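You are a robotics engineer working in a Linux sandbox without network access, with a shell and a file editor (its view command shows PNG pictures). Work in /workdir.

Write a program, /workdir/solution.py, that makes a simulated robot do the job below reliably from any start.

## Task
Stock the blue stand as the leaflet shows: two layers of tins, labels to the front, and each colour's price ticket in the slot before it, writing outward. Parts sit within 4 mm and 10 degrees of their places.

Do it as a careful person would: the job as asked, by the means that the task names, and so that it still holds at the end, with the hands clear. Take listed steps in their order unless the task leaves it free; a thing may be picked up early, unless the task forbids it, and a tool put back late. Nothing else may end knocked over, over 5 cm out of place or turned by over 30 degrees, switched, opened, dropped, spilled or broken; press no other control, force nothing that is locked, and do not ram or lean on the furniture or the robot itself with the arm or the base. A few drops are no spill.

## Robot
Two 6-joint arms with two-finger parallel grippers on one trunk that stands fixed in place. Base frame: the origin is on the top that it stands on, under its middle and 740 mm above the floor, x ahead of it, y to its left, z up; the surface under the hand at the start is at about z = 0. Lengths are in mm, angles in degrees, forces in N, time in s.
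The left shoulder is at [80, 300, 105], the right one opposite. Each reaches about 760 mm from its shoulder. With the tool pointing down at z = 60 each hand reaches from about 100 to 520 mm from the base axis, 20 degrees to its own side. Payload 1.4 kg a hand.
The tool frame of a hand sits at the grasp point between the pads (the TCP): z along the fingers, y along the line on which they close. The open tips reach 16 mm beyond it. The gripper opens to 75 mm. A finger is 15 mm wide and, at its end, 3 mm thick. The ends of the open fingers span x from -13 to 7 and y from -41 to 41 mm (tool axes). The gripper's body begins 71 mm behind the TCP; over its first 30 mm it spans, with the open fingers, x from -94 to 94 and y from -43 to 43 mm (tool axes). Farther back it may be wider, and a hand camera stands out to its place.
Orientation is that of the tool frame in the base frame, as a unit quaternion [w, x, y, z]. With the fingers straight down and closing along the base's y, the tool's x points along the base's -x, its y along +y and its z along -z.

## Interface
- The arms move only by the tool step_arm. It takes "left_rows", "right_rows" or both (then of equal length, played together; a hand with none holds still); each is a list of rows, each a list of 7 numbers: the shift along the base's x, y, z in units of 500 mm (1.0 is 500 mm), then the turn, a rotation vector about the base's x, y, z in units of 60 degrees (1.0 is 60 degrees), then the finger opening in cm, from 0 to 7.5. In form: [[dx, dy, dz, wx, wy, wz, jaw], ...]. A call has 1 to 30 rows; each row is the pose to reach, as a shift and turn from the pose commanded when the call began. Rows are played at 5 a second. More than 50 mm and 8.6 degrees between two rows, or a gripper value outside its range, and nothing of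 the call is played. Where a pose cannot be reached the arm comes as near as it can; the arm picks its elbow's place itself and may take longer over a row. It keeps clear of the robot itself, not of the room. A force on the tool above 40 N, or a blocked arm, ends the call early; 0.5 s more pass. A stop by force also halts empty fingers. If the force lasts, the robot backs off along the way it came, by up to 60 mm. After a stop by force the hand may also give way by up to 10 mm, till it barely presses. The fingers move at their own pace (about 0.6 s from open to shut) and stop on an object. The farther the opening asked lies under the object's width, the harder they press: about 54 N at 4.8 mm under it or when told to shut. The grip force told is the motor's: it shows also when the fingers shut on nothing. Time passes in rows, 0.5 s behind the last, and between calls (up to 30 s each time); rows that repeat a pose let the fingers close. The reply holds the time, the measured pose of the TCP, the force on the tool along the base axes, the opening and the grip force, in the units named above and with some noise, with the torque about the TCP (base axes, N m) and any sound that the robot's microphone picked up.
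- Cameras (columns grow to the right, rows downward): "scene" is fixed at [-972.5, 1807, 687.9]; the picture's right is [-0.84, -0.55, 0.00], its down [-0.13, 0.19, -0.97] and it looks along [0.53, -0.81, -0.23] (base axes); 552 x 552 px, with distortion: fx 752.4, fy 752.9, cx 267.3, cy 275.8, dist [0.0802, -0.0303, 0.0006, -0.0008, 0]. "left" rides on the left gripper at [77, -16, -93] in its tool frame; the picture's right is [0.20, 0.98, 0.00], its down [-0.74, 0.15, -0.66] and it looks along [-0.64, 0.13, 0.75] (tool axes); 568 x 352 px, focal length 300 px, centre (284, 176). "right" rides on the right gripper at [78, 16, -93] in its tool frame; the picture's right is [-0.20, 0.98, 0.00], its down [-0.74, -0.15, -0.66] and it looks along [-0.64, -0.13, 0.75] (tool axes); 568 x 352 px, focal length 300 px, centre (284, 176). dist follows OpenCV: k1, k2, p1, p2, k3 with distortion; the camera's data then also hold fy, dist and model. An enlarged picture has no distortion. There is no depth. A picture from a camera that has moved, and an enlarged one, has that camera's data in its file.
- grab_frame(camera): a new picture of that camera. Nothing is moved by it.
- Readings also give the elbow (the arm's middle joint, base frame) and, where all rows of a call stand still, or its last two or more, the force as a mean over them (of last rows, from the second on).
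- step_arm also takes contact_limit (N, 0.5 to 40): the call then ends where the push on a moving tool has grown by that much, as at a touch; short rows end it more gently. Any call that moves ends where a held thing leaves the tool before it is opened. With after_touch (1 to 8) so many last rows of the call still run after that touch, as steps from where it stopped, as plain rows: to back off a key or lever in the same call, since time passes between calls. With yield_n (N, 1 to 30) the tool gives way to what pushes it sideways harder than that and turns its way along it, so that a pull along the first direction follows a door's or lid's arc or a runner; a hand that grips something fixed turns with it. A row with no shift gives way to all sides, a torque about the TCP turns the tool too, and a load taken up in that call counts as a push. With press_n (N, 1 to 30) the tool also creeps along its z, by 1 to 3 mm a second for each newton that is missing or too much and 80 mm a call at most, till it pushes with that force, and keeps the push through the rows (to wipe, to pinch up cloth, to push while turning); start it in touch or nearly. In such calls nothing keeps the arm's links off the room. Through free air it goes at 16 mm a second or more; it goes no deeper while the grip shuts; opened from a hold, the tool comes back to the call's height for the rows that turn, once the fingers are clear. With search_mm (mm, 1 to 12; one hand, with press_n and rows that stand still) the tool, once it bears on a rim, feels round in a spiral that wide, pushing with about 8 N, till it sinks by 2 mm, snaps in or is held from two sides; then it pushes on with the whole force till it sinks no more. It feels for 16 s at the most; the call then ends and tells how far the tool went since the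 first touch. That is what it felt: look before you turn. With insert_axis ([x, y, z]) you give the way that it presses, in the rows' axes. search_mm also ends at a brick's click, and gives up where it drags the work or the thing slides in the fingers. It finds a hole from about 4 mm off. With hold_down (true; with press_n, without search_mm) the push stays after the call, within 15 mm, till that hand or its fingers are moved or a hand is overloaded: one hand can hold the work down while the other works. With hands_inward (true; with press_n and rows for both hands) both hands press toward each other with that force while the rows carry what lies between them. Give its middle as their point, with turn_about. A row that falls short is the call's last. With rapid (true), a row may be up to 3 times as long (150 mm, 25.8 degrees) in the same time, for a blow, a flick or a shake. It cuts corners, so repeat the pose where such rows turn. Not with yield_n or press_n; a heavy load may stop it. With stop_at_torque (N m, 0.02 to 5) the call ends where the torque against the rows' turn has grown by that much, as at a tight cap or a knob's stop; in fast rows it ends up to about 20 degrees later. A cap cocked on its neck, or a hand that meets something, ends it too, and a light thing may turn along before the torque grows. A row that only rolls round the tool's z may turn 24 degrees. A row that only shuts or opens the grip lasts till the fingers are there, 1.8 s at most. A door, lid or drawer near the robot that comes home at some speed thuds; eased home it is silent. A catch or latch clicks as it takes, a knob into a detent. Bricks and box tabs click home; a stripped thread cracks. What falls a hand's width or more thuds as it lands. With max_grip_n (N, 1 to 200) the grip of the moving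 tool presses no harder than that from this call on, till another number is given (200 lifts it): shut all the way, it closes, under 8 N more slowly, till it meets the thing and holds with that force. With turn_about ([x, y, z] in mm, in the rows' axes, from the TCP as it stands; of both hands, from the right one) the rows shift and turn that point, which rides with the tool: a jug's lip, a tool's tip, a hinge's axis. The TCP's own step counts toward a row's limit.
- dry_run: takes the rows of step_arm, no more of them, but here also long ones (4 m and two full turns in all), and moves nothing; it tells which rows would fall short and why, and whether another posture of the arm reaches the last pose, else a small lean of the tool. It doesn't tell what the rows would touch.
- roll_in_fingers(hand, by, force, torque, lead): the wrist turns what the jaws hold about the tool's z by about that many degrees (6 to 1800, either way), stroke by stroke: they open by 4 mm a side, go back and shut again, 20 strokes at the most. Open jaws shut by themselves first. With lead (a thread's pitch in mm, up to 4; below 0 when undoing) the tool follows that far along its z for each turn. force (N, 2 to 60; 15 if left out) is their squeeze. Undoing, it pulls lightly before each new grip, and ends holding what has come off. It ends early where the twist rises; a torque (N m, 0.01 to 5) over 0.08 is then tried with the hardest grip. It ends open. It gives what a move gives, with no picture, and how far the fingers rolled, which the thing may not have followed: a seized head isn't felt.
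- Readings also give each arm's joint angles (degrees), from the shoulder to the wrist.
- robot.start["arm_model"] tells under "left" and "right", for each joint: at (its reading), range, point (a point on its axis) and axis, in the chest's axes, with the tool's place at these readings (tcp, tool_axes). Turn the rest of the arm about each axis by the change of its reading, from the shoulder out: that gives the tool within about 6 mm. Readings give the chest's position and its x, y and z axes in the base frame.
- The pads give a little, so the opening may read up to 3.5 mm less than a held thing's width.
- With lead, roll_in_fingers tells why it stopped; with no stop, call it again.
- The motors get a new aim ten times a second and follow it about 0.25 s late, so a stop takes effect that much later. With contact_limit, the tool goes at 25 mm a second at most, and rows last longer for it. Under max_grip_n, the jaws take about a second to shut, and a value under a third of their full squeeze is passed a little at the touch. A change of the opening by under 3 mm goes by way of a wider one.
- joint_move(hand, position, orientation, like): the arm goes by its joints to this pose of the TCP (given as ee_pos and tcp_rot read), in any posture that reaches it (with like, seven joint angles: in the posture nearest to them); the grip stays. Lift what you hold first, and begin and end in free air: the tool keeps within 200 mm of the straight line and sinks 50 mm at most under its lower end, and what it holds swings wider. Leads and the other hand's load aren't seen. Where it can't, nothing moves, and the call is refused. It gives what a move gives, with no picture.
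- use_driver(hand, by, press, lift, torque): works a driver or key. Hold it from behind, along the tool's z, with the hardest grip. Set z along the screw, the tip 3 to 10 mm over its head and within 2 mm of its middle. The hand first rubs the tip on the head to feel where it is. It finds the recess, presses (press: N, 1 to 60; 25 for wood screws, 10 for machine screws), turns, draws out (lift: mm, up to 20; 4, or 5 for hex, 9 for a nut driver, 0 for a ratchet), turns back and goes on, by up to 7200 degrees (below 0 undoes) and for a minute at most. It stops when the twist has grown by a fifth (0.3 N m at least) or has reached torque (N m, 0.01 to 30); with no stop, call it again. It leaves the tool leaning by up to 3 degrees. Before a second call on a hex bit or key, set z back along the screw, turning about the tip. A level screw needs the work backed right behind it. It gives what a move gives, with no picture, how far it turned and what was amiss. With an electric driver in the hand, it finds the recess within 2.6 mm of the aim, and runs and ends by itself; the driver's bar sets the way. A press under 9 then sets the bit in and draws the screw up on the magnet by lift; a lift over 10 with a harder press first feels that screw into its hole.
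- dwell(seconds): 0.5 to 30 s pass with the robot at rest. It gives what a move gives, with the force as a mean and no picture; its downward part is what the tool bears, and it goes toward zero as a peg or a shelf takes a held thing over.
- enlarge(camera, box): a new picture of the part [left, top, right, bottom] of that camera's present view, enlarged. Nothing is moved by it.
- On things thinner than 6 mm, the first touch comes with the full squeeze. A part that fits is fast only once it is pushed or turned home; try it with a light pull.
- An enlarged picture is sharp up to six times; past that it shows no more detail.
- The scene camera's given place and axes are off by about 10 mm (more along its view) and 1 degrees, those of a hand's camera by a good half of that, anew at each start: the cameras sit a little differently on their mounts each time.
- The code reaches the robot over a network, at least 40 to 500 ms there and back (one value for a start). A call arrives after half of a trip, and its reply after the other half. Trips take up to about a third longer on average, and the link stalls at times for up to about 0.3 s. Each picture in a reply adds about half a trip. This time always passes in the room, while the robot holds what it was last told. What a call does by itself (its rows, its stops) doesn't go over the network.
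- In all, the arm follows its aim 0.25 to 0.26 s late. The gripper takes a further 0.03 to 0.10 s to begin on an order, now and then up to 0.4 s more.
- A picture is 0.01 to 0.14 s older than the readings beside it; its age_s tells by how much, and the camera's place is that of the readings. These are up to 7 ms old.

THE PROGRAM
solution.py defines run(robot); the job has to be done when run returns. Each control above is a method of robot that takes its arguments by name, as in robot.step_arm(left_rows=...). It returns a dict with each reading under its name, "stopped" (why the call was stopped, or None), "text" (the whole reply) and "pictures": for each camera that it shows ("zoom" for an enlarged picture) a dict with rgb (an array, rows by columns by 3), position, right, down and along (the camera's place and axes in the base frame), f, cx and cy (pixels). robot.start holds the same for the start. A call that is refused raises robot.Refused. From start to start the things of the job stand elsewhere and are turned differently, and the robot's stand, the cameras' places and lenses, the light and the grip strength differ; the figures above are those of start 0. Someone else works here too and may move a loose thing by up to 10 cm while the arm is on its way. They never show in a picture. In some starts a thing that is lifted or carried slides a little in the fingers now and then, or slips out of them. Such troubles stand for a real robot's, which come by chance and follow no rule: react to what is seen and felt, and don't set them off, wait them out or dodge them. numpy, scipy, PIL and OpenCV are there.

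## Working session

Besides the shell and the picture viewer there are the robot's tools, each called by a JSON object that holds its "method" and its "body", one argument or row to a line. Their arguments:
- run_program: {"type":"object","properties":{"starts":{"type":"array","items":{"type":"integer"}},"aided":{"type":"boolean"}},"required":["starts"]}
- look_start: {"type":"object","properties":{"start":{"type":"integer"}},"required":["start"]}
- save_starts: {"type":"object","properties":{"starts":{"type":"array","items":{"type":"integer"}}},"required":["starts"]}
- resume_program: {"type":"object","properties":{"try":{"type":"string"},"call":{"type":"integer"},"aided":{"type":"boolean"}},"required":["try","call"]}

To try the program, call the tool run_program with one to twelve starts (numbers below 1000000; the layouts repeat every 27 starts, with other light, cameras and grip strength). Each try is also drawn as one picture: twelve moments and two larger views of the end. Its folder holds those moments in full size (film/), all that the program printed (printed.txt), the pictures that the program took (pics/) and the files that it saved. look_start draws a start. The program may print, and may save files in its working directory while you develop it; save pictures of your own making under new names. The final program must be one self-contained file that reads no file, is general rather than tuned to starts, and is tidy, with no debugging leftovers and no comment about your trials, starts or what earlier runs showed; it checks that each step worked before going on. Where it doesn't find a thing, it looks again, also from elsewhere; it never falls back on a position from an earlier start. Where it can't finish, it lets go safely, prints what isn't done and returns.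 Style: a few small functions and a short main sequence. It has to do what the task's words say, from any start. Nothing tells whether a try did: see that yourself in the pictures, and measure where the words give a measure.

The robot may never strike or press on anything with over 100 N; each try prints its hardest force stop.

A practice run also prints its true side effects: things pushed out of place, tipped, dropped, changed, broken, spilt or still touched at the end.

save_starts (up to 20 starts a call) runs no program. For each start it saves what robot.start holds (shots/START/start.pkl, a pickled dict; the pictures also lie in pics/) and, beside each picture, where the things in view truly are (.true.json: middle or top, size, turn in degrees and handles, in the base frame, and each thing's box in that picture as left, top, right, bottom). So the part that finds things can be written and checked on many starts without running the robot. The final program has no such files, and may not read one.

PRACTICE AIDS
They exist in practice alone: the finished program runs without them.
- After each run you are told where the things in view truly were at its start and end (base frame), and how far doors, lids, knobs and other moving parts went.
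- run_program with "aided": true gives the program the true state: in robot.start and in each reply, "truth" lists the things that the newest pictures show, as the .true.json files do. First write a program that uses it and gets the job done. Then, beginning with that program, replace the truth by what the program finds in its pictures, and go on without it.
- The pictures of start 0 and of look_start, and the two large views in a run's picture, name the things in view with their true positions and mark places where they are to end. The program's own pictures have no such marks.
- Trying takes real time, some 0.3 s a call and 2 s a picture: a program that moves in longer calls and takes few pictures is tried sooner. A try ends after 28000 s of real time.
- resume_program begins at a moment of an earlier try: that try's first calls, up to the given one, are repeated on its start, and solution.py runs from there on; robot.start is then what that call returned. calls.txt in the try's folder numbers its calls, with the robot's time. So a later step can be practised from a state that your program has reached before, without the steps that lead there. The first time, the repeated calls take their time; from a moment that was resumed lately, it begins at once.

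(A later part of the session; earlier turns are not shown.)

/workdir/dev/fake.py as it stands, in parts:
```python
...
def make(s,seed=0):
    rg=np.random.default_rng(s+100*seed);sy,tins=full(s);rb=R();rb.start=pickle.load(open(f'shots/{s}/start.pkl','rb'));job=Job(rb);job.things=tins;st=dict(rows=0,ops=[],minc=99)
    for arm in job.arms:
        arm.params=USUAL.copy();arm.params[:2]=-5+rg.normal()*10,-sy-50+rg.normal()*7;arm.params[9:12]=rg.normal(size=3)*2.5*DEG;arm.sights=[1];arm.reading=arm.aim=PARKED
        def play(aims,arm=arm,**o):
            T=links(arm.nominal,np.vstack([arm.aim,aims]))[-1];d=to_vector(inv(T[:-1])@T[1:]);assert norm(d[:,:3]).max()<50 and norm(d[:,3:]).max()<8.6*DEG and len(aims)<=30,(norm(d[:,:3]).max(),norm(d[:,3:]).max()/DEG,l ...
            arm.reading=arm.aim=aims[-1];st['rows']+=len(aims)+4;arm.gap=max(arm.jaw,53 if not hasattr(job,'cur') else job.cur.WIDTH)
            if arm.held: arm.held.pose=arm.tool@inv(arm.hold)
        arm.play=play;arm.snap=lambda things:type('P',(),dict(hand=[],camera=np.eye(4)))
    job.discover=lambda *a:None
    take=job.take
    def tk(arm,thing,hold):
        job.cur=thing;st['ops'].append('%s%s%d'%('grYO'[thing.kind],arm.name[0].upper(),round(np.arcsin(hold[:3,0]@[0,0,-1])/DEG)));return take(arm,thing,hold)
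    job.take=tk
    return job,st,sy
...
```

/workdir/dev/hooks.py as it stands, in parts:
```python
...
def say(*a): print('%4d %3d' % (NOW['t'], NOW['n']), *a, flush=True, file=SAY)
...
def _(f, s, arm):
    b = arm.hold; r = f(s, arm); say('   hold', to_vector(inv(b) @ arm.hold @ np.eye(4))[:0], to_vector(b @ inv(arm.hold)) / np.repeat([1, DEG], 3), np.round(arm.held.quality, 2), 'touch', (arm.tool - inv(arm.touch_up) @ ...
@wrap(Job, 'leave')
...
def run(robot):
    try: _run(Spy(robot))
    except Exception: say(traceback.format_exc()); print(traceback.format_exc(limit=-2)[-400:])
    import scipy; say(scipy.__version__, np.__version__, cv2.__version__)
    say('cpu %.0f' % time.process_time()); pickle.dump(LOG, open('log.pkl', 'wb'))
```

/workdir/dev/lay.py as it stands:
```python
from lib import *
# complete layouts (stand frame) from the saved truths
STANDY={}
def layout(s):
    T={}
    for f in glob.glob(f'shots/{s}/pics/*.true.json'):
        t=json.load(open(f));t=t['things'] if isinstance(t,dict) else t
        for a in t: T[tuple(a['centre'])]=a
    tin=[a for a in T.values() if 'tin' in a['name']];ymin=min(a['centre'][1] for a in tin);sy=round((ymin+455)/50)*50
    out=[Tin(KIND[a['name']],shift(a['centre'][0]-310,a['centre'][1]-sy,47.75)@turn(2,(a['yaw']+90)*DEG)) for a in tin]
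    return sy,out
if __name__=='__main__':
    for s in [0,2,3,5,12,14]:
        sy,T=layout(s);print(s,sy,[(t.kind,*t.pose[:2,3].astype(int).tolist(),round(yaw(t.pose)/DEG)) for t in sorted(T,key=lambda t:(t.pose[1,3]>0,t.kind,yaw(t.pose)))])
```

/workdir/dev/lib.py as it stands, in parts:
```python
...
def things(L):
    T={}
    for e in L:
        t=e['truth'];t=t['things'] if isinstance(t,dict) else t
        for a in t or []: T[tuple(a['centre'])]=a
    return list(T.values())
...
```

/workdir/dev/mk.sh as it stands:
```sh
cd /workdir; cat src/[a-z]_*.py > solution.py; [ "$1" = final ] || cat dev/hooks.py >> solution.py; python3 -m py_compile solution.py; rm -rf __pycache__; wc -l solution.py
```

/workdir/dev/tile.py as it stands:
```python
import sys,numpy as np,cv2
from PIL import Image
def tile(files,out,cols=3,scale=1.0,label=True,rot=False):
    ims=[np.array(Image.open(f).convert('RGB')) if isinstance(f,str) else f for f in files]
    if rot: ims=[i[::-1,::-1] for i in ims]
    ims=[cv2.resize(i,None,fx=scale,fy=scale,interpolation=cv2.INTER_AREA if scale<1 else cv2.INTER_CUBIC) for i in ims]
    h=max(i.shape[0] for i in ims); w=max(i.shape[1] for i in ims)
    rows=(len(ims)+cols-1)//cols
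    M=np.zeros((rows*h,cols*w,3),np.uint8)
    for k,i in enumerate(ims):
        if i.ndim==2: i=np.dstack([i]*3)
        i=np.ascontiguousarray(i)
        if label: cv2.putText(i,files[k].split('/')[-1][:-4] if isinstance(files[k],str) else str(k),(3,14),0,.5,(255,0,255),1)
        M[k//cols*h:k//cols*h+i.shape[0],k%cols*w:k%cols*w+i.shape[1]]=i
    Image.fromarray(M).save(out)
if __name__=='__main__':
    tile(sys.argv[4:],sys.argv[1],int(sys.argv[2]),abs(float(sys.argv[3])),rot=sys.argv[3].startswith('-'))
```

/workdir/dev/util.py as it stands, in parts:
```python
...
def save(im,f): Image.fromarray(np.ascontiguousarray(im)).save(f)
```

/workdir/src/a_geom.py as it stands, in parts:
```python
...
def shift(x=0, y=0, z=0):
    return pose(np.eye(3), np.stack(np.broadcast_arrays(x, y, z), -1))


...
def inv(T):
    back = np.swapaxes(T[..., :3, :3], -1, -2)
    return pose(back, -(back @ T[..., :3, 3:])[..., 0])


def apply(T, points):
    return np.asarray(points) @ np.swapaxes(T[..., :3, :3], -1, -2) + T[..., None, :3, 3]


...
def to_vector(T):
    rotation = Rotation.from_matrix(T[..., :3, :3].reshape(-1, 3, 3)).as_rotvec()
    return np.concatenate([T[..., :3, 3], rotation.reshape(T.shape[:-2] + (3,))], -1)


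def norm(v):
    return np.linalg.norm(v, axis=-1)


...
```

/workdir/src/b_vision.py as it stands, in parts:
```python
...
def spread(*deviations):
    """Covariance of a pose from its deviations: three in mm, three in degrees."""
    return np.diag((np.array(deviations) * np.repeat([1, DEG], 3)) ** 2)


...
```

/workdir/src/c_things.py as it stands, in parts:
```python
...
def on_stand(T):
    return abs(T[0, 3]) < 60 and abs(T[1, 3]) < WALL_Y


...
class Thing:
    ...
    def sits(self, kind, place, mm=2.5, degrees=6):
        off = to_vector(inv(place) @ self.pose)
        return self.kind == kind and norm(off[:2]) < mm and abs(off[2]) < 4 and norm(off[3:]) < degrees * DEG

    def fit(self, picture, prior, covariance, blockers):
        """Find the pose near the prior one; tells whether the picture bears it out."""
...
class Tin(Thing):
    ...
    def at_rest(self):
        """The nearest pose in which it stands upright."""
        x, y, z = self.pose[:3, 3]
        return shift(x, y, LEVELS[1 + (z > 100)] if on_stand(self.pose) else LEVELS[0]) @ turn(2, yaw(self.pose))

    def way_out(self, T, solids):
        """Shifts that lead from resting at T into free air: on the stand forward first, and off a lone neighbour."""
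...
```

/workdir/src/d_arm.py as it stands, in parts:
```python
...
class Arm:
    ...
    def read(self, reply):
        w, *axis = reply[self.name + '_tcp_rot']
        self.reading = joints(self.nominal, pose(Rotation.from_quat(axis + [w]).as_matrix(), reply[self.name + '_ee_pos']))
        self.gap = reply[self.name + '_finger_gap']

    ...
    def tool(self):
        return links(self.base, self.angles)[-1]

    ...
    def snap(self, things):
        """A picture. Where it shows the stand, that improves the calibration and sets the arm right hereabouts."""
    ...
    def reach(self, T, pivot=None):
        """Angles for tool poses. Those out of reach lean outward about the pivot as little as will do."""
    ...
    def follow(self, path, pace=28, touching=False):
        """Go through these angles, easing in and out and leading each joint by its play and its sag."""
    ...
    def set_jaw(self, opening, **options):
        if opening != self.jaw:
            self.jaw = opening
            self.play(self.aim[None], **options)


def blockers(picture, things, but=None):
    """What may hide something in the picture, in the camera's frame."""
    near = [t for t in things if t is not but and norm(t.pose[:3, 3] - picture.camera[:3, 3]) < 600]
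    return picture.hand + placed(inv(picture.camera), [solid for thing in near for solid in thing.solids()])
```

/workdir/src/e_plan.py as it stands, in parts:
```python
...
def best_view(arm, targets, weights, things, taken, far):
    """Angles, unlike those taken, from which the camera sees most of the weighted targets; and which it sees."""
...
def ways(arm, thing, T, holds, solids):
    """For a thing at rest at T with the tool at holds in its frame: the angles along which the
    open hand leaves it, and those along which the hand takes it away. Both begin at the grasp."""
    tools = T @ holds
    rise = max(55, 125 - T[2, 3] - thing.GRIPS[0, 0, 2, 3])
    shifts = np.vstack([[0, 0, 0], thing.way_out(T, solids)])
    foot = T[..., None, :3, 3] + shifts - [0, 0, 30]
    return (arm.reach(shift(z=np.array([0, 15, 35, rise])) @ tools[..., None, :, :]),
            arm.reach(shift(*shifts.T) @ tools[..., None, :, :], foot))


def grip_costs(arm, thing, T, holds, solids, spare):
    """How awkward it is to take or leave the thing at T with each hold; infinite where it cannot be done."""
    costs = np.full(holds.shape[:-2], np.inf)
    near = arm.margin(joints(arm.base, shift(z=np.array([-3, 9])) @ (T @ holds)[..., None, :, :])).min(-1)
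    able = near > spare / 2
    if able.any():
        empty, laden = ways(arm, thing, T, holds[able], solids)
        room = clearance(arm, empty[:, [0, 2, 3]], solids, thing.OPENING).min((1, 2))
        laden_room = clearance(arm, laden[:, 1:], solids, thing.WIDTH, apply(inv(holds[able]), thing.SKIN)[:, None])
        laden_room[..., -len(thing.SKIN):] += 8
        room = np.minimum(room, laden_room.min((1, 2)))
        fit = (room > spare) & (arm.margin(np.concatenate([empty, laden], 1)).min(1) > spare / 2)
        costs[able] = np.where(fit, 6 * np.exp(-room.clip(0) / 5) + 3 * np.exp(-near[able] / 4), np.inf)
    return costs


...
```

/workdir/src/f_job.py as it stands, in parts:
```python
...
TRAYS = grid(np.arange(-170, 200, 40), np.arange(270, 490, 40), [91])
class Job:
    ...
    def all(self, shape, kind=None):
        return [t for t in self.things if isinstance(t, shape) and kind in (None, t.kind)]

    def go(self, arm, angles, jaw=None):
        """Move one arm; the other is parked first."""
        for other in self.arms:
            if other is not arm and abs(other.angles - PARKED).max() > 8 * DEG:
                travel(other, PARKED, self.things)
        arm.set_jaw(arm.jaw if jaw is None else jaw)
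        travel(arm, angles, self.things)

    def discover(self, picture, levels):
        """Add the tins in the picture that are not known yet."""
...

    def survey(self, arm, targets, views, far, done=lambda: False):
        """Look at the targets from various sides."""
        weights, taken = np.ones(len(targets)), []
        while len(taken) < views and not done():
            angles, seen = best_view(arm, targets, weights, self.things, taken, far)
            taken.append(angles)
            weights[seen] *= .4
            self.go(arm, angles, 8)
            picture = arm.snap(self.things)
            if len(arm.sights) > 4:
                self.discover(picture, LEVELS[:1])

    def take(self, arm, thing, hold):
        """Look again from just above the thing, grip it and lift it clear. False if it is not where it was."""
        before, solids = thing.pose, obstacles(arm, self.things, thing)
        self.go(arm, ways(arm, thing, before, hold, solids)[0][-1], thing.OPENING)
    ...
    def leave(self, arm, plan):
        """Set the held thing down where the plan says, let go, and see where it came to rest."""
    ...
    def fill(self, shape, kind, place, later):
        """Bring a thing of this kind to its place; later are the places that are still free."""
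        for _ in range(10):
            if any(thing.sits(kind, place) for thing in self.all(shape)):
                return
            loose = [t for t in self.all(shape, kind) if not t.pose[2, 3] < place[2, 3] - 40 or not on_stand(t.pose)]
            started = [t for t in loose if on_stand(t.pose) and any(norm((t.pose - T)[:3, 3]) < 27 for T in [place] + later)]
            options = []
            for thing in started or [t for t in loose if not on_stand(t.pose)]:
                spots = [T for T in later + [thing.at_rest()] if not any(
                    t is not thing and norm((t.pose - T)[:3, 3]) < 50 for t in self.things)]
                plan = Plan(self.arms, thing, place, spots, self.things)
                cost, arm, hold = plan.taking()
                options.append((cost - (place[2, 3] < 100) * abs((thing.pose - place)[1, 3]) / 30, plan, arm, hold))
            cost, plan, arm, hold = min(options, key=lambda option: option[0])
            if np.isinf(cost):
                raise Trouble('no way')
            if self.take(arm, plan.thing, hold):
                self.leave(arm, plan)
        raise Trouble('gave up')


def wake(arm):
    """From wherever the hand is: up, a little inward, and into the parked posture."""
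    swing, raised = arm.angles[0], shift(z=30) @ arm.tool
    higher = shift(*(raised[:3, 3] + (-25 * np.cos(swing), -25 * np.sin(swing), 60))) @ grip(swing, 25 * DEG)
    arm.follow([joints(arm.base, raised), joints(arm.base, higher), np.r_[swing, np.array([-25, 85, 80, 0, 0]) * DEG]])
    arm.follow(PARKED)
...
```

```bash
cd /workdir; python3 - <<'E'
p='src/e_plan.py';s=open(p).read()
old=s[s.index("    tools = T @ holds\n    rise ="):s.index("def grip_costs")]
new='''    tools = T @ holds
    rise = np.array([0, 15, 38, max(55, 125 - T[2, 3] - thing.GRIPS[0, 0, 2, 3])])
    back = tools[..., None, :2, 2] * np.array([[0], [0], [0], [-rise[-1]]])
    shifts = np.vstack([[0, 0, 0], thing.way_out(T, solids)])
    foot = T[..., None, :3, 3] + shifts - [0, 0, 30]
    return (arm.reach(shift(back[..., 0], back[..., 1], rise) @ tools[..., None, :, :]),
            arm.reach(shift(*shifts.T) @ tools[..., None, :, :], foot))


'''
s=s.replace(old,new);open(p,'w').write(s)

p='src/f_job.py';s=open(p).read()
s=s.replace('''    def survey(self, arm, targets, views, far, done=lambda: False):''','''    def locate(self, arm, thing):
        """Measure where a resting thing is: from here, else from elsewhere. One that is not there is forgotten."""
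        taken = []
        while True:
            picture = arm.snap(self.things)
            if thing.fit(picture, thing.at_rest(), spread(3, 3, 1, .5, .5, 4), blockers(picture, self.things, thing)):
                return picture
            self.discover(picture, [thing.at_rest()[2, 3]])
            if thing not in self.things:
                return picture
            if len(taken) == 2:
                self.things.remove(thing)
                return picture
            top = apply(thing.pose, thing.SKIN[thing.SKIN[:, 2] >= 0])
            taken.append(best_view(arm, top, np.ones(len(top)), self.things, taken, 230)[0])
            self.go(arm, taken[-1])

    def survey(self, arm, targets, views, far, done=lambda: False):''')
s=s.replace('''        picture = arm.snap(self.things)
        if not thing.fit(picture, thing.at_rest(), spread(3, 3, 2, .5, .5, 4), blockers(picture, self.things, thing)):
            self.things.remove(thing)
        self.discover(picture, [thing.at_rest()[2, 3]])
        if thing not in self.things or not thing.sits(thing.kind, before, 7, 10):
            return False
''','''        there = arm.tool
        self.discover(self.locate(arm, thing), [thing.at_rest()[2, 3]])
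        if thing not in self.things or not thing.sits(thing.kind, before, 7, 10) or norm((arm.tool - there)[:3, 3]) > 12:
            return False
''')
s=s.replace('''        picture = arm.snap(self.things)
        if not thing.fit(picture, T, spread(2.5, 2.5, 1, .5, .5, 4), blockers(picture, self.things, thing)):
            self.things.remove(thing)
''','''        self.locate(arm, thing)
''')
s=s.replace('''            options = []
''','''            if not started and all(on_stand(t.pose) for t in loose):
                for arm in self.arms:
                    self.survey(arm, TRAYS * [1, arm.side, 1], 8, 330, lambda: len(self.all(Tin, kind)) == 4)
                continue
            options = []
''')
s=s.replace('''            if self.take(arm, plan.thing, hold):
                self.leave(arm, plan)
''','''            try:
                if self.take(arm, plan.thing, hold):
                    self.leave(arm, plan)
            except Trouble as trouble:
                print(trouble)
                if arm.held or arm.tool[2, 3] > 130:
                    raise
                arm.set_jaw(75)
                arm.follow(arm.reach(shift(z=60) @ arm.tool), 12)
''')
open(p,'w').write(s)
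p='dev/hooks.py';s=open(p).read()
s=s.replace("say('   hold', to_vector(inv(b) @ arm.hold @ np.eye(4))[:0], ","say('   hold', ")
s=s.replace("say(traceback.format_exc()); print(traceback.format_exc(limit=-2)[-400:])","say(traceback.format_exc()[-1500:]); print(traceback.format_exc(limit=-1)[-150:])")
s=s.replace("    import scipy; say(scipy.__version__, np.__version__, cv2.__version__)\n","")
open(p,'w').write(s)
E
sh dev/mk.sh; export OMP_NUM_THREADS=1; sed -i "s/^    job.discover=lambda \*a:None/    job.discover=lambda *a:None;job.locate=lambda *a:None/" dev/fake.py; (python3 dev/fake.py 0 24 3 > /tmp/f1.txt 2>&1 & python3 dev/fake.py 2 14 34 > /tmp/f2.txt 2>&1; wait); cat /tmp/f1.txt /tmp/f2.txt
```

```text
1071 solution.py
0 -50 ok 22 819s cpu 54s OL20 OR20, OL20 OR20, gR20, YL20, gR20 gL20, YR0, rR0, rR20, OR20, OR36 OR20, gL20, YL20 YR20, gL10, YL20 YR20, rR20, rL20,
24 -150 FAIL no way col 1 z 149 20 774s cpu 42s OL20 OR20, OL20 OR20, YL28 YR20, YL28, rR10, rR10, gR28, gR10, OR20, OR36 OR28, YR28, YR36 YR28, rL28, rR10, gL20,
3 50 ok 22 871s cpu 42s gR28 gL20, gR20 gL20, rR20, OL20, rR0, OL20, YL-15, YL20, gL20, gL10, rL28, OR20, rR28, OR20 OR20, YL28 YL20, YR-15 YR-15 YR28,
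2 -150 ok 24 924s cpu 55s OL20 OR20, OL20 OR20, YL20 YR20, YL28, rR10, rR20, gR20, gR28 gR0, OR20, OR20 OR20, YL20 YR20, YR28 YR20, rR20, rL28, gL20, gL-15 gL36,
14 -50 ok 20 765s cpu 41s OL20 OR20, OL28, gR20, YL20, gR28 gL20, YR0, rR0, rR20, OR20, OR20, gL20, YL20 YR20, gL28, YL36 YR20, rR20, rL20,
34 50 ok 23 896s cpu 43s gR20 gL20, gR28, OL20, rR20, OL20, rR0, YL0, YR-15 YR0, gL20, gL36 gL20, OR20, rL28, OR28 OR28, rR28, YL20 YL20, YL36 YL36 YL28,
```

```bash
cd /workdir; export OMP_NUM_THREADS=1; sh dev/mk.sh; nohup python3 dev/fake.py 1 4 5 6 8 9 10 11 12 13 15 16 17 18 19 20 21 22 23 25 26 > /tmp/f3.txt 2>&1 &
```

```text
1071 solution.py
```

{"method": "run_program", "body": {
  "starts": [0,2,3,4,6,9,10,13],
  "aided": true
}}

```text
start 0: the program ran to its end; ended at 1340 s after 683 calls; force stops 0; side effects: none; picture: runs/014_start0/film.png
truly, at the start (base frame, mm): sardine tin middle [209.0, -417.0, 48.0], turned -124.0 degrees; sardine tin middle [226.0, 406.0, 48.0], turned -68.0 degrees; sardine tin middle [359.0, -499.0, 48.0], turned -111.0 degrees; sardine tin middle [368.0, 318.0, 48.0], turned -32.0 degrees; price ticket middle [156.0, -61.0, 29.0], turned -72.0 degrees; chili sardine tin middle [285.0, -374.0, 48.0], turned -112.0 degrees; chili sardine tin middle [210.0, -334.0, 48.0], turned -117.0 degrees; chili sardine tin middle [285.0, -458.0, 48.0], turned -20.0 degrees; chili sardine tin middle [220.0, 241.0, 48.0], turned -45.0 degrees; price ticket middle [94.0, 128.0, 29.0], turned -72.0 degrees; corned beef tin middle [368.0, 235.0, 48.0], turned -151.0 degrees; corned beef tin middle [293.0, 279.0, 48.0], turned -100.0 degrees; corned beef tin middle [375.0, 400.0, 48.0], turned -86.0 degrees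; price ticket middle [188.0, -156.0, 29.0], turned -72.0 degrees; meat loaf tin middle [357.0, -331.0, 48.0], turned -56.0 degrees; meat loaf tin middle [299.0, 362.0, 48.0], turned -107.0 degrees
truly, at the end (base frame, mm): sardine tin middle [310.0, 88.0, 149.0], turned -90.0 degrees; sardine tin middle [311.0, 88.0, 62.0], turned -92.0 degrees; sardine tin middle [311.0, 145.0, 62.0], turned -90.0 degrees; sardine tin middle [309.0, 146.0, 149.0], turned -91.0 degrees; price ticket middle [156.0, -61.0, 29.0], turned -72.0 degrees; chili sardine tin middle [307.0, -23.0, 62.0], turned -91.0 degrees; chili sardine tin middle [309.0, 34.0, 149.0], turned -91.0 degrees; chili sardine tin middle [310.0, 34.0, 62.0], turned -90.0 degrees; chili sardine tin middle [309.0, -22.0, 149.0], turned -91.0 degrees; price ticket middle [94.0, 128.0, 29.0], turned -72.0 degrees; corned beef tin middle [308.0, -79.0, 149.0], turned -91.0 degrees; corned beef tin middle [307.0, -78.0, 62.0], turned -91.0 degrees; corned beef tin middle [308.0, -134.0, 62.0], turned -91.0 degrees; corned beef tin middle [309.0, -133.0, 149.0], turned -91.0 degrees; price ticket middle [188.0, -156.0, 29.0], turned -72.0 degrees; meat loaf tin middle [308.0, -246.0, 149.0], turned -93.0 degrees

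start 2: the program ran to its end; ended at 1459 s after 727 calls; force stops 7, the hardest at 42 N; side effects: none; picture: runs/014_start2/film.png
truly, at the start (base frame, mm): sardine tin middle [213.0, -512.0, 48.0], turned -129.0 degrees; sardine tin middle [240.0, 303.0, 48.0], turned -70.0 degrees; sardine tin middle [355.0, -607.0, 48.0], turned -116.0 degrees; sardine tin middle [380.0, 211.0, 48.0], turned -33.0 degrees; price ticket middle [168.0, -204.0, 29.0], turned -99.0 degrees; chili sardine tin middle [292.0, -476.0, 48.0], turned -117.0 degrees; chili sardine tin middle [221.0, -429.0, 48.0], turned -122.0 degrees; chili sardine tin middle [285.0, -559.0, 48.0], turned -25.0 degrees; chili sardine tin middle [228.0, 138.0, 48.0], turned -47.0 degrees; price ticket middle [201.0, -8.0, 29.0], turned -99.0 degrees; corned beef tin middle [377.0, 127.0, 48.0], turned -153.0 degrees; corned beef tin middle [207.0, -594.0, 48.0], turned -115.0 degrees; corned beef tin middle [303.0, 174.0, 48.0], turned -102.0 degrees; corned beef tin middle [388.0, 293.0, 48.0], turned -88.0 degrees; price ticket middle [152.0, -303.0, 29.0], turned -99.0 degrees; meat loaf tin middle [368.0, -439.0, 48.0], turned -61.0 degrees
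truly, at the end (base frame, mm): sardine tin middle [310.0, 46.0, 62.0], turned -89.0 degrees; sardine tin middle [310.0, -12.0, 62.0], turned -90.0 degrees; sardine tin middle [356.0, -600.0, 48.0], turned -124.0 degrees; sardine tin middle [307.0, 45.0, 149.0], turned -93.0 degrees; price ticket middle [168.0, -204.0, 29.0], turned -99.0 degrees; chili sardine tin middle [313.0, -68.0, 62.0], turned -93.0 degrees; chili sardine tin middle [309.0, -124.0, 149.0], turned -91.0 degrees; chili sardine tin middle [309.0, -122.0, 62.0], turned -90.0 degrees; chili sardine tin middle [310.0, -69.0, 149.0], turned -90.0 degrees; price ticket middle [201.0, -8.0, 29.0], turned -99.0 degrees; corned beef tin middle [311.0, -235.0, 149.0], turned -90.0 degrees; corned beef tin middle [309.0, -177.0, 62.0], turned -90.0 degrees; corned beef tin middle [309.0, -233.0, 62.0], turned -90.0 degrees; corned beef tin middle [311.0, -178.0, 149.0], turned -90.0 degrees; price ticket middle [152.0, -303.0, 29.0], turned -99.0 degrees; meat loaf tin middle [310.0, -290.0, 149.0], turned -90.0 degrees
stopped in row 3 (right hand): the force on the tool passed its limit at 40 N (the readings are from after the stop); the commanded pose is now the measured one
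stopped in row 3 (right hand): the force on the tool passed its limit at 40 N (the readings are from after the stop); the commanded pose is now the measured one
stopped in row 3 (right hand): the force on the tool passed its limit at 42 N (the readings are from after the stop); the commanded pose is now the measured one
stopped in row 7 (right hand): the force on the tool passed its limit at 40 N (the readings are from after the stop); the commanded pose is now the measured one
the hand does not get to its place
stopped in row 3 (right hand): the force on the tool passed its limit at 40 N (the readings are from after the stop); the commanded pose is now the measured one
stopped in row 3 (right hand): the force on the tool passed its limit at 41 N (the readings are from after the stop); the commanded pose is now the measured one
stopped in row 3 (right hand): the force on the tool passed its limit at 40 N (the readings are from after the stop); the commanded pose is now the measured one
the hand does not get to its place
the hand does not get to its place
Traceback (most recent call last):
  File "solution.py", line 986, in fill
    raise Trouble('gave up')
<run_path>.Trouble: gave up

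start 3: the program ran to its end; ended at 305 s after 96 calls; force stops 0; side effects: none; picture: runs/014_start3/film.png
truly, at the start (base frame, mm): sardine tin middle [226.0, -320.0, 48.0], turned -125.0 degrees; sardine tin middle [265.0, 495.0, 48.0], turned -62.0 degrees; sardine tin middle [374.0, -404.0, 48.0], turned -112.0 degrees; sardine tin middle [416.0, 423.0, 48.0], turned -25.0 degrees; price ticket middle [131.0, -1.0, 29.0], turned -107.0 degrees; chili sardine tin middle [302.0, -278.0, 48.0], turned -113.0 degrees; chili sardine tin middle [228.0, -237.0, 48.0], turned -118.0 degrees; chili sardine tin middle [301.0, -362.0, 48.0], turned -21.0 degrees; chili sardine tin middle [276.0, 330.0, 48.0], turned -39.0 degrees; price ticket middle [190.0, 190.0, 29.0], turned -107.0 degrees; corned beef tin middle [424.0, 340.0, 48.0], turned -145.0 degrees; corned beef tin middle [226.0, -402.0, 48.0], turned -111.0 degrees; corned beef tin middle [345.0, 376.0, 48.0], turned -94.0 degrees; corned beef tin middle [413.0, 505.0, 48.0], turned -80.0 degrees; price ticket middle [102.0, -96.0, 29.0], turned -107.0 degrees; meat loaf tin middle [376.0, -236.0, 48.0], turned -57.0 degrees
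truly, at the end (base frame, mm): sardine tin middle [223.0, -320.0, 48.0], turned -126.0 degrees; sardine tin middle [265.0, 495.0, 48.0], turned -62.0 degrees; sardine tin middle [374.0, -404.0, 48.0], turned -112.0 degrees; sardine tin middle [416.0, 423.0, 48.0], turned -25.0 degrees; price ticket middle [131.0, -1.0, 29.0], turned -107.0 degrees; chili sardine tin middle [302.0, -278.0, 48.0], turned -113.0 degrees; chili sardine tin middle [228.0, -237.0, 48.0], turned -118.0 degrees; chili sardine tin middle [301.0, -362.0, 48.0], turned -21.0 degrees; chili sardine tin middle [276.0, 330.0, 48.0], turned -39.0 degrees; corned beef tin middle [424.0, 340.0, 48.0], turned -145.0 degrees; corned beef tin middle [226.0, -402.0, 48.0], turned -111.0 degrees; corned beef tin middle [345.0, 376.0, 48.0], turned -94.0 degrees; corned beef tin middle [413.0, 505.0, 48.0], turned -80.0 degrees; price ticket middle [102.0, -96.0, 29.0], turned -107.0 degrees; meat loaf tin middle [342.0, 459.0, 48.0], turned -101.0 degrees; meat loaf tin middle [270.0, 414.0, 48.0], turned -71.0 degrees
stopped in row 9 (right hand): the held thing left the tool; the commanded pose is now the measured one
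Trouble(reply['stopped'])
<run_path>.Trouble: stopped in row 9 (right hand): the held thing left the tool; the commanded pose is now the measured one

start 4: the program ran to its end; ended at 1145 s after 603 calls; force stops 0; side effects: none; picture: runs/014_start4/film.png
truly, at the start (base frame, mm): sardine tin middle [323.0, -421.0, 48.0], turned -126.0 degrees; sardine tin middle [249.0, 390.0, 48.0], turned -65.0 degrees; sardine tin middle [470.0, -507.0, 48.0], turned -112.0 degrees; sardine tin middle [395.0, 309.0, 48.0], turned -29.0 degrees; price ticket middle [161.0, -147.0, 29.0], turned -99.0 degrees; chili sardine tin middle [399.0, -380.0, 48.0], turned -113.0 degrees; chili sardine tin middle [325.0, -338.0, 48.0], turned -118.0 degrees; chili sardine tin middle [397.0, -464.0, 48.0], turned -21.0 degrees; chili sardine tin middle [249.0, 225.0, 48.0], turned -43.0 degrees; price ticket middle [191.0, 50.0, 29.0], turned -99.0 degrees; corned beef tin middle [398.0, 225.0, 48.0], turned -149.0 degrees; corned beef tin middle [322.0, -503.0, 48.0], turned -111.0 degrees; corned beef tin middle [322.0, 266.0, 48.0], turned -97.0 degrees; corned beef tin middle [397.0, 391.0, 48.0], turned -84.0 degrees; price ticket middle [146.0, -245.0, 29.0], turned -99.0 degrees; meat loaf tin middle [473.0, -339.0, 48.0], turned -57.0 degrees
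truly, at the end (base frame, mm): sardine tin middle [310.0, 143.0, 62.0], turned -90.0 degrees; sardine tin middle [311.0, 90.0, 149.0], turned -91.0 degrees; sardine tin middle [310.0, 88.0, 62.0], turned -90.0 degrees; sardine tin middle [308.0, 145.0, 149.0], turned -91.0 degrees; price ticket middle [161.0, -147.0, 29.0], turned -99.0 degrees; chili sardine tin middle [308.0, -23.0, 62.0], turned -91.0 degrees; chili sardine tin middle [310.0, 33.0, 62.0], turned -91.0 degrees; chili sardine tin middle [246.0, 225.0, 48.0], turned -40.0 degrees; price ticket middle [191.0, 50.0, 29.0], turned -99.0 degrees; corned beef tin middle [309.0, -79.0, 149.0], turned -91.0 degrees; corned beef tin middle [309.0, -79.0, 62.0], turned -91.0 degrees; corned beef tin middle [309.0, -134.0, 62.0], turned -91.0 degrees; corned beef tin middle [310.0, -135.0, 149.0], turned -91.0 degrees; price ticket middle [146.0, -245.0, 29.0], turned -99.0 degrees; meat loaf tin middle [310.0, -189.0, 149.0], turned -90.0 degrees; meat loaf tin middle [309.0, -246.0, 62.0], turned -89.0 degrees
stopped in row 9 (left hand): the held thing left the tool; the commanded pose is now the measured one
 Trouble(reply['stopped'])
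<run_path>.Trouble: stopped in row 9 (left hand): the held thing left the tool; the commanded pose is now the measured one

start 6: the program ran to its end; ended at 591 s after 262 calls; force stops 0; side effects: none; picture: runs/014_start6/film.png
truly, at the start (base frame, mm): sardine tin middle [190.0, -523.0, 48.0], turned -124.0 degrees; sardine tin middle [186.0, 314.0, 48.0], turned -63.0 degrees; sardine tin middle [340.0, -603.0, 48.0], turned -110.0 degrees; sardine tin middle [334.0, 238.0, 48.0], turned -27.0 degrees; price ticket middle [151.0, -230.0, 29.0], turned -91.0 degrees; chili sardine tin middle [265.0, -479.0, 48.0], turned -111.0 degrees; chili sardine tin middle [189.0, -439.0, 48.0], turned -116.0 degrees; chili sardine tin middle [266.0, -563.0, 48.0], turned -19.0 degrees; chili sardine tin middle [192.0, 149.0, 48.0], turned -41.0 degrees; price ticket middle [155.0, -30.0, 29.0], turned -91.0 degrees; corned beef tin middle [341.0, 154.0, 48.0], turned -146.0 degrees; corned beef tin middle [191.0, -605.0, 48.0], turned -109.0 degrees; corned beef tin middle [263.0, 192.0, 48.0], turned -95.0 degrees; corned beef tin middle [334.0, 320.0, 48.0], turned -82.0 degrees; meat loaf tin middle [337.0, -435.0, 48.0], turned -56.0 degrees; meat loaf tin middle [262.0, 276.0, 48.0], turned -102.0 degrees
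truly, at the end (base frame, mm): sardine tin middle [186.0, 314.0, 48.0], turned -63.0 degrees; sardine tin middle [340.0, -603.0, 48.0], turned -110.0 degrees; sardine tin middle [334.0, 238.0, 48.0], turned -27.0 degrees; price ticket middle [151.0, -230.0, 29.0], turned -91.0 degrees; chili sardine tin middle [265.0, -479.0, 48.0], turned -111.0 degrees; chili sardine tin middle [189.0, -439.0, 48.0], turned -116.0 degrees; chili sardine tin middle [266.0, -561.0, 48.0], turned -23.0 degrees; chili sardine tin middle [192.0, 149.0, 48.0], turned -41.0 degrees; price ticket middle [155.0, -30.0, 29.0], turned -91.0 degrees; corned beef tin middle [341.0, 154.0, 48.0], turned -146.0 degrees; corned beef tin middle [310.0, -179.0, 62.0], turned -90.0 degrees; corned beef tin middle [263.0, 192.0, 48.0], turned -95.0 degrees; corned beef tin middle [309.0, -233.0, 62.0], turned -91.0 degrees; price ticket middle [150.0, -329.0, 29.0], turned -91.0 degrees; meat loaf tin middle [337.0, -435.0, 48.0], turned -56.0 degrees; meat loaf tin middle [308.0, -345.0, 62.0], turned -91.0 degrees
stopped in row 9 (right hand): the held thing left the tool; the commanded pose is now the measured one
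Trouble(reply['stopped'])
<run_path>.Trouble: stopped in row 9 (right hand): the held thing left the tool; the commanded pose is now the measured one

start 9: the program ran to its end; ended at 1209 s after 657 calls; force stops 0; side effects: none; picture: runs/014_start9/film.png
truly, at the start (base frame, mm): sardine tin middle [265.0, -522.0, 48.0], turned -121.0 degrees; sardine tin middle [297.0, 314.0, 48.0], turned -78.0 degrees; sardine tin middle [419.0, -594.0, 48.0], turned -107.0 degrees; sardine tin middle [422.0, 203.0, 48.0], turned -41.0 degrees; price ticket middle [150.0, -236.0, 29.0], turned -90.0 degrees; chili sardine tin middle [338.0, -475.0, 48.0], turned -109.0 degrees; chili sardine tin middle [260.0, -439.0, 48.0], turned -113.0 degrees; chili sardine tin middle [343.0, -558.0, 48.0], turned -17.0 degrees; chili sardine tin middle [262.0, 152.0, 48.0], turned -55.0 degrees; price ticket middle [149.0, -37.0, 29.0], turned -90.0 degrees; corned beef tin middle [408.0, 121.0, 48.0], turned -161.0 degrees; corned beef tin middle [271.0, -604.0, 48.0], turned -106.0 degrees; corned beef tin middle [342.0, 177.0, 48.0], turned -109.0 degrees; corned beef tin middle [442.0, 283.0, 48.0], turned -96.0 degrees; price ticket middle [150.0, -336.0, 29.0], turned -90.0 degrees; meat loaf tin middle [407.0, -427.0, 48.0], turned -53.0 degrees
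truly, at the end (base frame, mm): sardine tin middle [311.0, -13.0, 62.0], turned -95.0 degrees; sardine tin middle [310.0, -10.0, 149.0], turned -91.0 degrees; sardine tin middle [308.0, 43.0, 62.0], turned -94.0 degrees; sardine tin middle [309.0, 46.0, 149.0], turned -95.0 degrees; price ticket middle [150.0, -236.0, 29.0], turned -90.0 degrees; chili sardine tin middle [309.0, -68.0, 62.0], turned -92.0 degrees; chili sardine tin middle [309.0, -125.0, 149.0], turned -92.0 degrees; chili sardine tin middle [310.0, -121.0, 62.0], turned -89.0 degrees; chili sardine tin middle [310.0, -66.0, 149.0], turned -90.0 degrees; corned beef tin middle [310.0, -179.0, 149.0], turned -91.0 degrees; corned beef tin middle [309.0, -177.0, 62.0], turned -89.0 degrees; corned beef tin middle [310.0, -234.0, 62.0], turned -91.0 degrees; corned beef tin middle [309.0, -234.0, 149.0], turned -91.0 degrees; price ticket middle [150.0, -336.0, 29.0], turned -90.0 degrees; meat loaf tin middle [308.0, -347.0, 149.0], turned -89.0 degrees; meat loaf tin middle [310.0, -344.0, 62.0], turned -90.0 degrees
the hand does not get to its place
the hand does not get to its place
the hand does not get to its place
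the hand does not get to its place

start 10: the program ran to its end; ended at 616 s after 297 calls; force stops 1, the hardest at 43 N; side effects: none; picture: runs/014_start10/film.png
truly, at the start (base frame, mm): sardine tin middle [180.0, -411.0, 48.0], turned -129.0 degrees; sardine tin middle [232.0, 397.0, 48.0], turned -64.0 degrees; sardine tin middle [322.0, -506.0, 48.0], turned -116.0 degrees; sardine tin middle [380.0, 320.0, 48.0], turned -27.0 degrees; price ticket middle [155.0, -112.0, 29.0], turned -94.0 degrees; chili sardine tin middle [259.0, -375.0, 48.0], turned -117.0 degrees; chili sardine tin middle [188.0, -329.0, 48.0], turned -122.0 degrees; chili sardine tin middle [252.0, -458.0, 48.0], turned -25.0 degrees; chili sardine tin middle [237.0, 232.0, 48.0], turned -41.0 degrees; price ticket middle [170.0, 86.0, 29.0], turned -94.0 degrees; corned beef tin middle [386.0, 236.0, 48.0], turned -147.0 degrees; corned beef tin middle [174.0, -493.0, 48.0], turned -115.0 degrees; corned beef tin middle [308.0, 275.0, 48.0], turned -96.0 degrees; corned beef tin middle [381.0, 402.0, 48.0], turned -82.0 degrees; price ticket middle [147.0, -211.0, 29.0], turned -94.0 degrees; meat loaf tin middle [335.0, -338.0, 48.0], turned -61.0 degrees
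truly, at the end (base frame, mm): sardine tin middle [308.0, 146.0, 62.0], turned -96.0 degrees; sardine tin middle [232.0, 397.0, 48.0], turned -64.0 degrees; sardine tin middle [327.0, -507.0, 48.0], turned -112.0 degrees; sardine tin middle [380.0, 320.0, 48.0], turned -27.0 degrees; price ticket middle [155.0, -112.0, 29.0], turned -94.0 degrees; chili sardine tin middle [259.0, -375.0, 48.0], turned -117.0 degrees; chili sardine tin middle [188.0, -329.0, 48.0], turned -122.0 degrees; chili sardine tin middle [252.0, -458.0, 48.0], turned -25.0 degrees; chili sardine tin middle [237.0, 232.0, 48.0], turned -41.0 degrees; price ticket middle [170.0, 86.0, 29.0], turned -94.0 degrees; corned beef tin middle [386.0, 236.0, 48.0], turned -147.0 degrees; corned beef tin middle [174.0, -493.0, 48.0], turned -115.0 degrees; corned beef tin middle [310.0, -133.0, 62.0], turned -91.0 degrees; corned beef tin middle [381.0, 402.0, 48.0], turned -82.0 degrees; price ticket middle [147.0, -211.0, 29.0], turned -94.0 degrees; meat loaf tin middle [335.0, -338.0, 48.0], turned -61.0 degrees
the hand does not get to its place
stopped in row 9 (right hand): the force on the tool passed its limit at 43 N (the readings are from after the stop); the commanded pose is now the measured one
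row 9 (right hand): the force on the tool passed its limit at 43 N (the readings are from after the stop); the commanded pose is now the measured one

start 13: the program ran to its end; ended at 550 s after 251 calls; force stops 3, the hardest at 43 N; side effects: none; picture: runs/014_start13/film.png
truly, at the start (base frame, mm): sardine tin middle [220.0, -474.0, 48.0], turned -120.0 degrees; sardine tin middle [240.0, 350.0, 48.0], turned -69.0 degrees; sardine tin middle [375.0, -543.0, 48.0], turned -106.0 degrees; sardine tin middle [381.0, 260.0, 48.0], turned -33.0 degrees; price ticket middle [157.0, -123.0, 29.0], turned -87.0 degrees; chili sardine tin middle [292.0, -425.0, 48.0], turned -108.0 degrees; chili sardine tin middle [214.0, -391.0, 48.0], turned -112.0 degrees; chili sardine tin middle [298.0, -508.0, 48.0], turned -16.0 degrees; chili sardine tin middle [231.0, 185.0, 48.0], turned -47.0 degrees; price ticket middle [147.0, 76.0, 29.0], turned -87.0 degrees; corned beef tin middle [379.0, 176.0, 48.0], turned -152.0 degrees; corned beef tin middle [227.0, -555.0, 48.0], turned -105.0 degrees; corned beef tin middle [305.0, 222.0, 48.0], turned -101.0 degrees; corned beef tin middle [389.0, 341.0, 48.0], turned -87.0 degrees; price ticket middle [162.0, -223.0, 29.0], turned -87.0 degrees; meat loaf tin middle [361.0, -376.0, 48.0], turned -52.0 degrees
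truly, at the end (base frame, mm): sardine tin middle [220.0, -474.0, 48.0], turned -120.0 degrees; sardine tin middle [241.0, 350.0, 48.0], turned -69.0 degrees; sardine tin middle [375.0, -543.0, 48.0], turned -106.0 degrees; sardine tin middle [381.0, 260.0, 48.0], turned -33.0 degrees; price ticket middle [157.0, -123.0, 29.0], turned -87.0 degrees; chili sardine tin middle [292.0, -425.0, 48.0], turned -108.0 degrees; chili sardine tin middle [214.0, -391.0, 48.0], turned -112.0 degrees; chili sardine tin middle [298.0, -508.0, 48.0], turned -16.0 degrees; chili sardine tin middle [231.0, 185.0, 48.0], turned -47.0 degrees; price ticket middle [147.0, 76.0, 29.0], turned -87.0 degrees; corned beef tin middle [379.0, 176.0, 48.0], turned -152.0 degrees; corned beef tin middle [228.0, -555.0, 48.0], turned -105.0 degrees; corned beef tin middle [311.0, -181.0, 62.0], turned -89.0 degrees; corned beef tin middle [389.0, 341.0, 48.0], turned -87.0 degrees; price ticket middle [162.0, -223.0, 29.0], turned -87.0 degrees; meat loaf tin middle [361.0, -376.0, 48.0], turned -52.0 degrees
stopped in row 2 (left hand): the force on the tool passed its limit at 40 N (the readings are from after the stop); the commanded pose is now the measured one
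the hand does not get to its place
stopped in row 9 (right hand): the force on the tool passed its limit at 43 N (the readings are from after the stop); the commanded pose is now the measured one
the hand does not get to its place
the hand does not get to its place
the hand does not get to its place
the hand does not get to its place
stopped in row 8 (right hand): the force on the tool passed its limit at 40 N (the readings are from after the stop); the commanded pose is now the measured one
row 8 (right hand): the force on the tool passed its limit at 40 N (the readings are from after the stop); the commanded pose is now the measured one
```

```bash
cd /workdir; cat /tmp/f3.txt | cut -c1-150; for s in 3 4 6; do echo "== $s"; grep -v '^ *File\|^    \|Traceback' runs/014_start$s/say.txt | tail -7 | cut -c1-170; done
```

```text
1 -50 ok 23 850s cpu 45s OL20 OR20, OL20 OR20, gR20, YL20, gR20 gL20, YR0, rR0, rR20, OR20, OR20 OR20, gL20, YL20 YR20, gL28 gR28, YL28 YR28, rR20, rL
4 -50 ok 21 795s cpu 46s OL20 OR20, OL28, gR20, YL20, gR28 gL20, YR0, rR0, rR20, OR20, OR28 OR20, gL20, YL20 YR28, gL28, YL28 YR20, rL20, rR28,
5 50 ok 22 856s cpu 45s gR20 gL20, gR20 gL20, rR20, OL20, rR0, OL20, YL0, YL10, gL20, gL10, rL20, OR20, rR28, OR20 OR20, YL0 YL20, YR36 YR36 YR28,
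6 -150 FAIL no way col 1 z 149 20 764s cpu 45s OL20 OR20, OL28 OR20, YR28, YR28, rR20, rR10, gR20, gL10, OR20, OR10 OR20, YL20 YR20, YL36 YR20, rR20, 
8 -150 ok 23 869s cpu 44s OL20 OR20, OL20 OR20, YL28 YR20, YR28, rR20, rR10, gR20, gL20, OR20, OR20, YL20 YR20, YL20 YR20, rR20, rL28, gL36, gR36 gR36
9 -150 ok 22 825s cpu 47s OL20 OR20, OL20 OR20, YR28, YR28, rR20, rR20, gR28, gR20, OR20, OR10 OR20, YL20 YR28, YL36 YR20, rR20, rL28, gL20, gL-15 gL2
10 -50 ok 20 767s cpu 56s OL20 OR20, OL28, gR20, YL20, gR28 gL20, YR0, rR0, rR20, OR20, OR20, gL20, YL20 YR20, gL20, YL20 YR20, rL20, rR20,
11 -50 ok 24 932s cpu 50s OL20 OR20, OL20 OR20, YL20, gR20, YR0, gR28 gL20, rR20, rR20, OR20, OR10 OR28, YL20 YR20, gL20, YL36 YR20, gL36 gR28, rL20, 
12 -150 ok 21 787s cpu 43s OL20 OR20, OL20 OR20, YL28 YR20, YR28, rR20, rR10, gR28, gR20, OR20, OR20 OR28, YR28, YL20 YR28, rR20, rL28, gL20, gL20,
13 -100 ok 21 835s cpu 47s OL20 OR20, OL20 OR20, YL28, YR28, gR28, rR10, gR20, rR10, OR20, OR-15 OR20, YL20 YR20, YL20 YR28, gL20, rR20, gL10, rL20,
15 -150 ok 23 890s cpu 46s OL20 OR20, OL20 OR20, YL28 YR20, YL28, rR10, rR10, gR28, gR10, OR20, OR10 OR20, YR28, YR36 YR20, rL28, rR20, gL20, gL-15 gL
16 -150 ok 21 785s cpu 42s OL20 OR20, OL20 OR20, YR28, YR28, rR20, rR10, gR20, gR10, OR20, OR10 OR20, YR28, YL28 YR28, rR20, rL28, gL20, gL-15 gL28,
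17 -50 ok 22 817s cpu 41s OL20 OR20, OL20 OR20, gR20, YL20, gR28 gL20, YR0, rR0, rR20, OR20, OR28 OR20, gL20, YL20 YR20, gL10, YL28 YR28, rR20, rL20,
18 -100 ok 23 895s cpu 44s OL20 OR20, OL20 OR20, YL28, YR28, gR20, rR10, gR28 gL0, rR10, OR20, OR20 OR20, YL20 YR20, YL28 YR20, gL20, rR20, gL-15 gL20
19 -50 ok 22 832s cpu 41s OL20 OR20, OL20 OR20, YL20, gR20, YR0, gR28 gL20, rR0, rR20, OR20, OR28 OR20, YL20 YR20, gL20, YL28 YR28, gL10, rR20, rL20,
20 -150 ok 22 841s cpu 42s OL20 OR20, OL20 OR20, YR28, YR28, rR20, rR20, gR36, gR20, OR20, OR20 OR20, YL20 YR20, YL28 YR28, rR20, rL28, gL20, gL-15 gL
21 -50 ok 22 839s cpu 40s OL20 OR20, OL20 OR20, gR28, YL20, gR28 gL20, YR0, rR0, rR20, OR20, OR20 OR20, gL20, YL20 YR28, gL20, YL28 YR28, rR20, rL20,
22 -50 ok 22 838s cpu 34s OL20 OR20, OL28, gR20, YL20, gR28 gL20, YR0, rR0, rR20, OR20, OR28 OR20, gL20, YL28 YR20, gL20, YL20 YL28, rR20, rL28 rL28,
23 -100 ok 23 871s cpu 35s OL20 OR20, OL20 OR20, YL28 YR20, YL20, gR28, rR10, gR20, rR10, OR20, OR36 OR20, YL20 YR20, YR28 YL28, gL20, rR20, gL-15 gL2
25 50 ok 20 808s cpu 26s gR28 gL20, gR28, OL20, rR20, OL20, rR0, YL20, YR0 YR0, gL20, gL20, OR20, rL20, OR20, rR28, YL20 YL20, YL36 YL28,
26 -50 ok 21 788s cpu 33s OL20 OR20, OL28, gR20, YL20, gR28 gL20, YR0, rR0, rR20, OR20, OR20 OR20, gL20, YL20 YR20, gL20, YL20 YR20, rR20, rL20,
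== 3
 222  70 survey right 9 sights [1, 3, 3, 3] [-256.7 -347.2  102.5] [ 0.1 -0.3 -2.   1.  -1.2] [1.8 7.1 7.7]
 286  89 survey right 13 sights [2, 4, 4, 4] [-257.7 -347.   102.3] [-0.  -0.2 -1.9  1.1 -1.3] [1.7 6.6 8.7]
 304  96 STOP stopped in row 9 (right hand): the held thing left the tool; the commanded pose is now the measured one
 304  96 nt call last):
<run_path>.Trouble: stopped in row 9 (right hand): the held thing left the tool; the commanded pose is now the measured one

 304  96 cpu 22
== 4
1114 584    hold [-0.1 -0.1  0.   0.   0.1  0.1] [127.    0.6] touch [ 0.3 -0.3  0.1]
1125 593    left at (0.3 -27.8 147.4 y2.3 t0.4) [74.   0.6] OK 
1145 603 STOP stopped in row 9 (left hand): the held thing left the tool; the commanded pose is now the measured one
1145 603 ent call last):
<run_path>.Trouble: stopped in row 9 (left hand): the held thing left the tool; the commanded pose is now the measured one

1145 603 cpu 100
== 6
 561 245    hold [ 0.2 -0.2 -2.5 -0.  -0.3 -1.6] [170.    0.8] touch [ 0.3  0.8 -0.1]
 573 254    left at (0.7 -29.5 60.5 y0.2 t0.5) [124.    0.6] OK 
 590 262 STOP stopped in row 9 (right hand): the held thing left the tool; the commanded pose is now the measured one
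 590 262 nt call last):
<run_path>.Trouble: stopped in row 9 (right hand): the held thing left the tool; the commanded pose is now the measured one

 590 262 cpu 49
```

```bash
cd /workdir; python3 dev/tile.py /tmp/a.png 1 1 runs/014_start3/film.png; python3 - <<'E'
from PIL import Image
import numpy as np
ims=[np.array(Image.open(f'/workdir/runs/014_start{s}/film.png').convert('RGB'))[600:] for s in (3,4,6)]
Image.fromarray(np.vstack(ims)).save('/tmp/a.png')
E
ls runs/014_start3/film
```

```text
00_0s.png
01_23s.png
02_42s.png
03_59s.png
04_81s.png
05_107s.png
06_128s.png
07_162s.png
08_193s.png
09_235s.png
10_267s.png
11_305s.png
```

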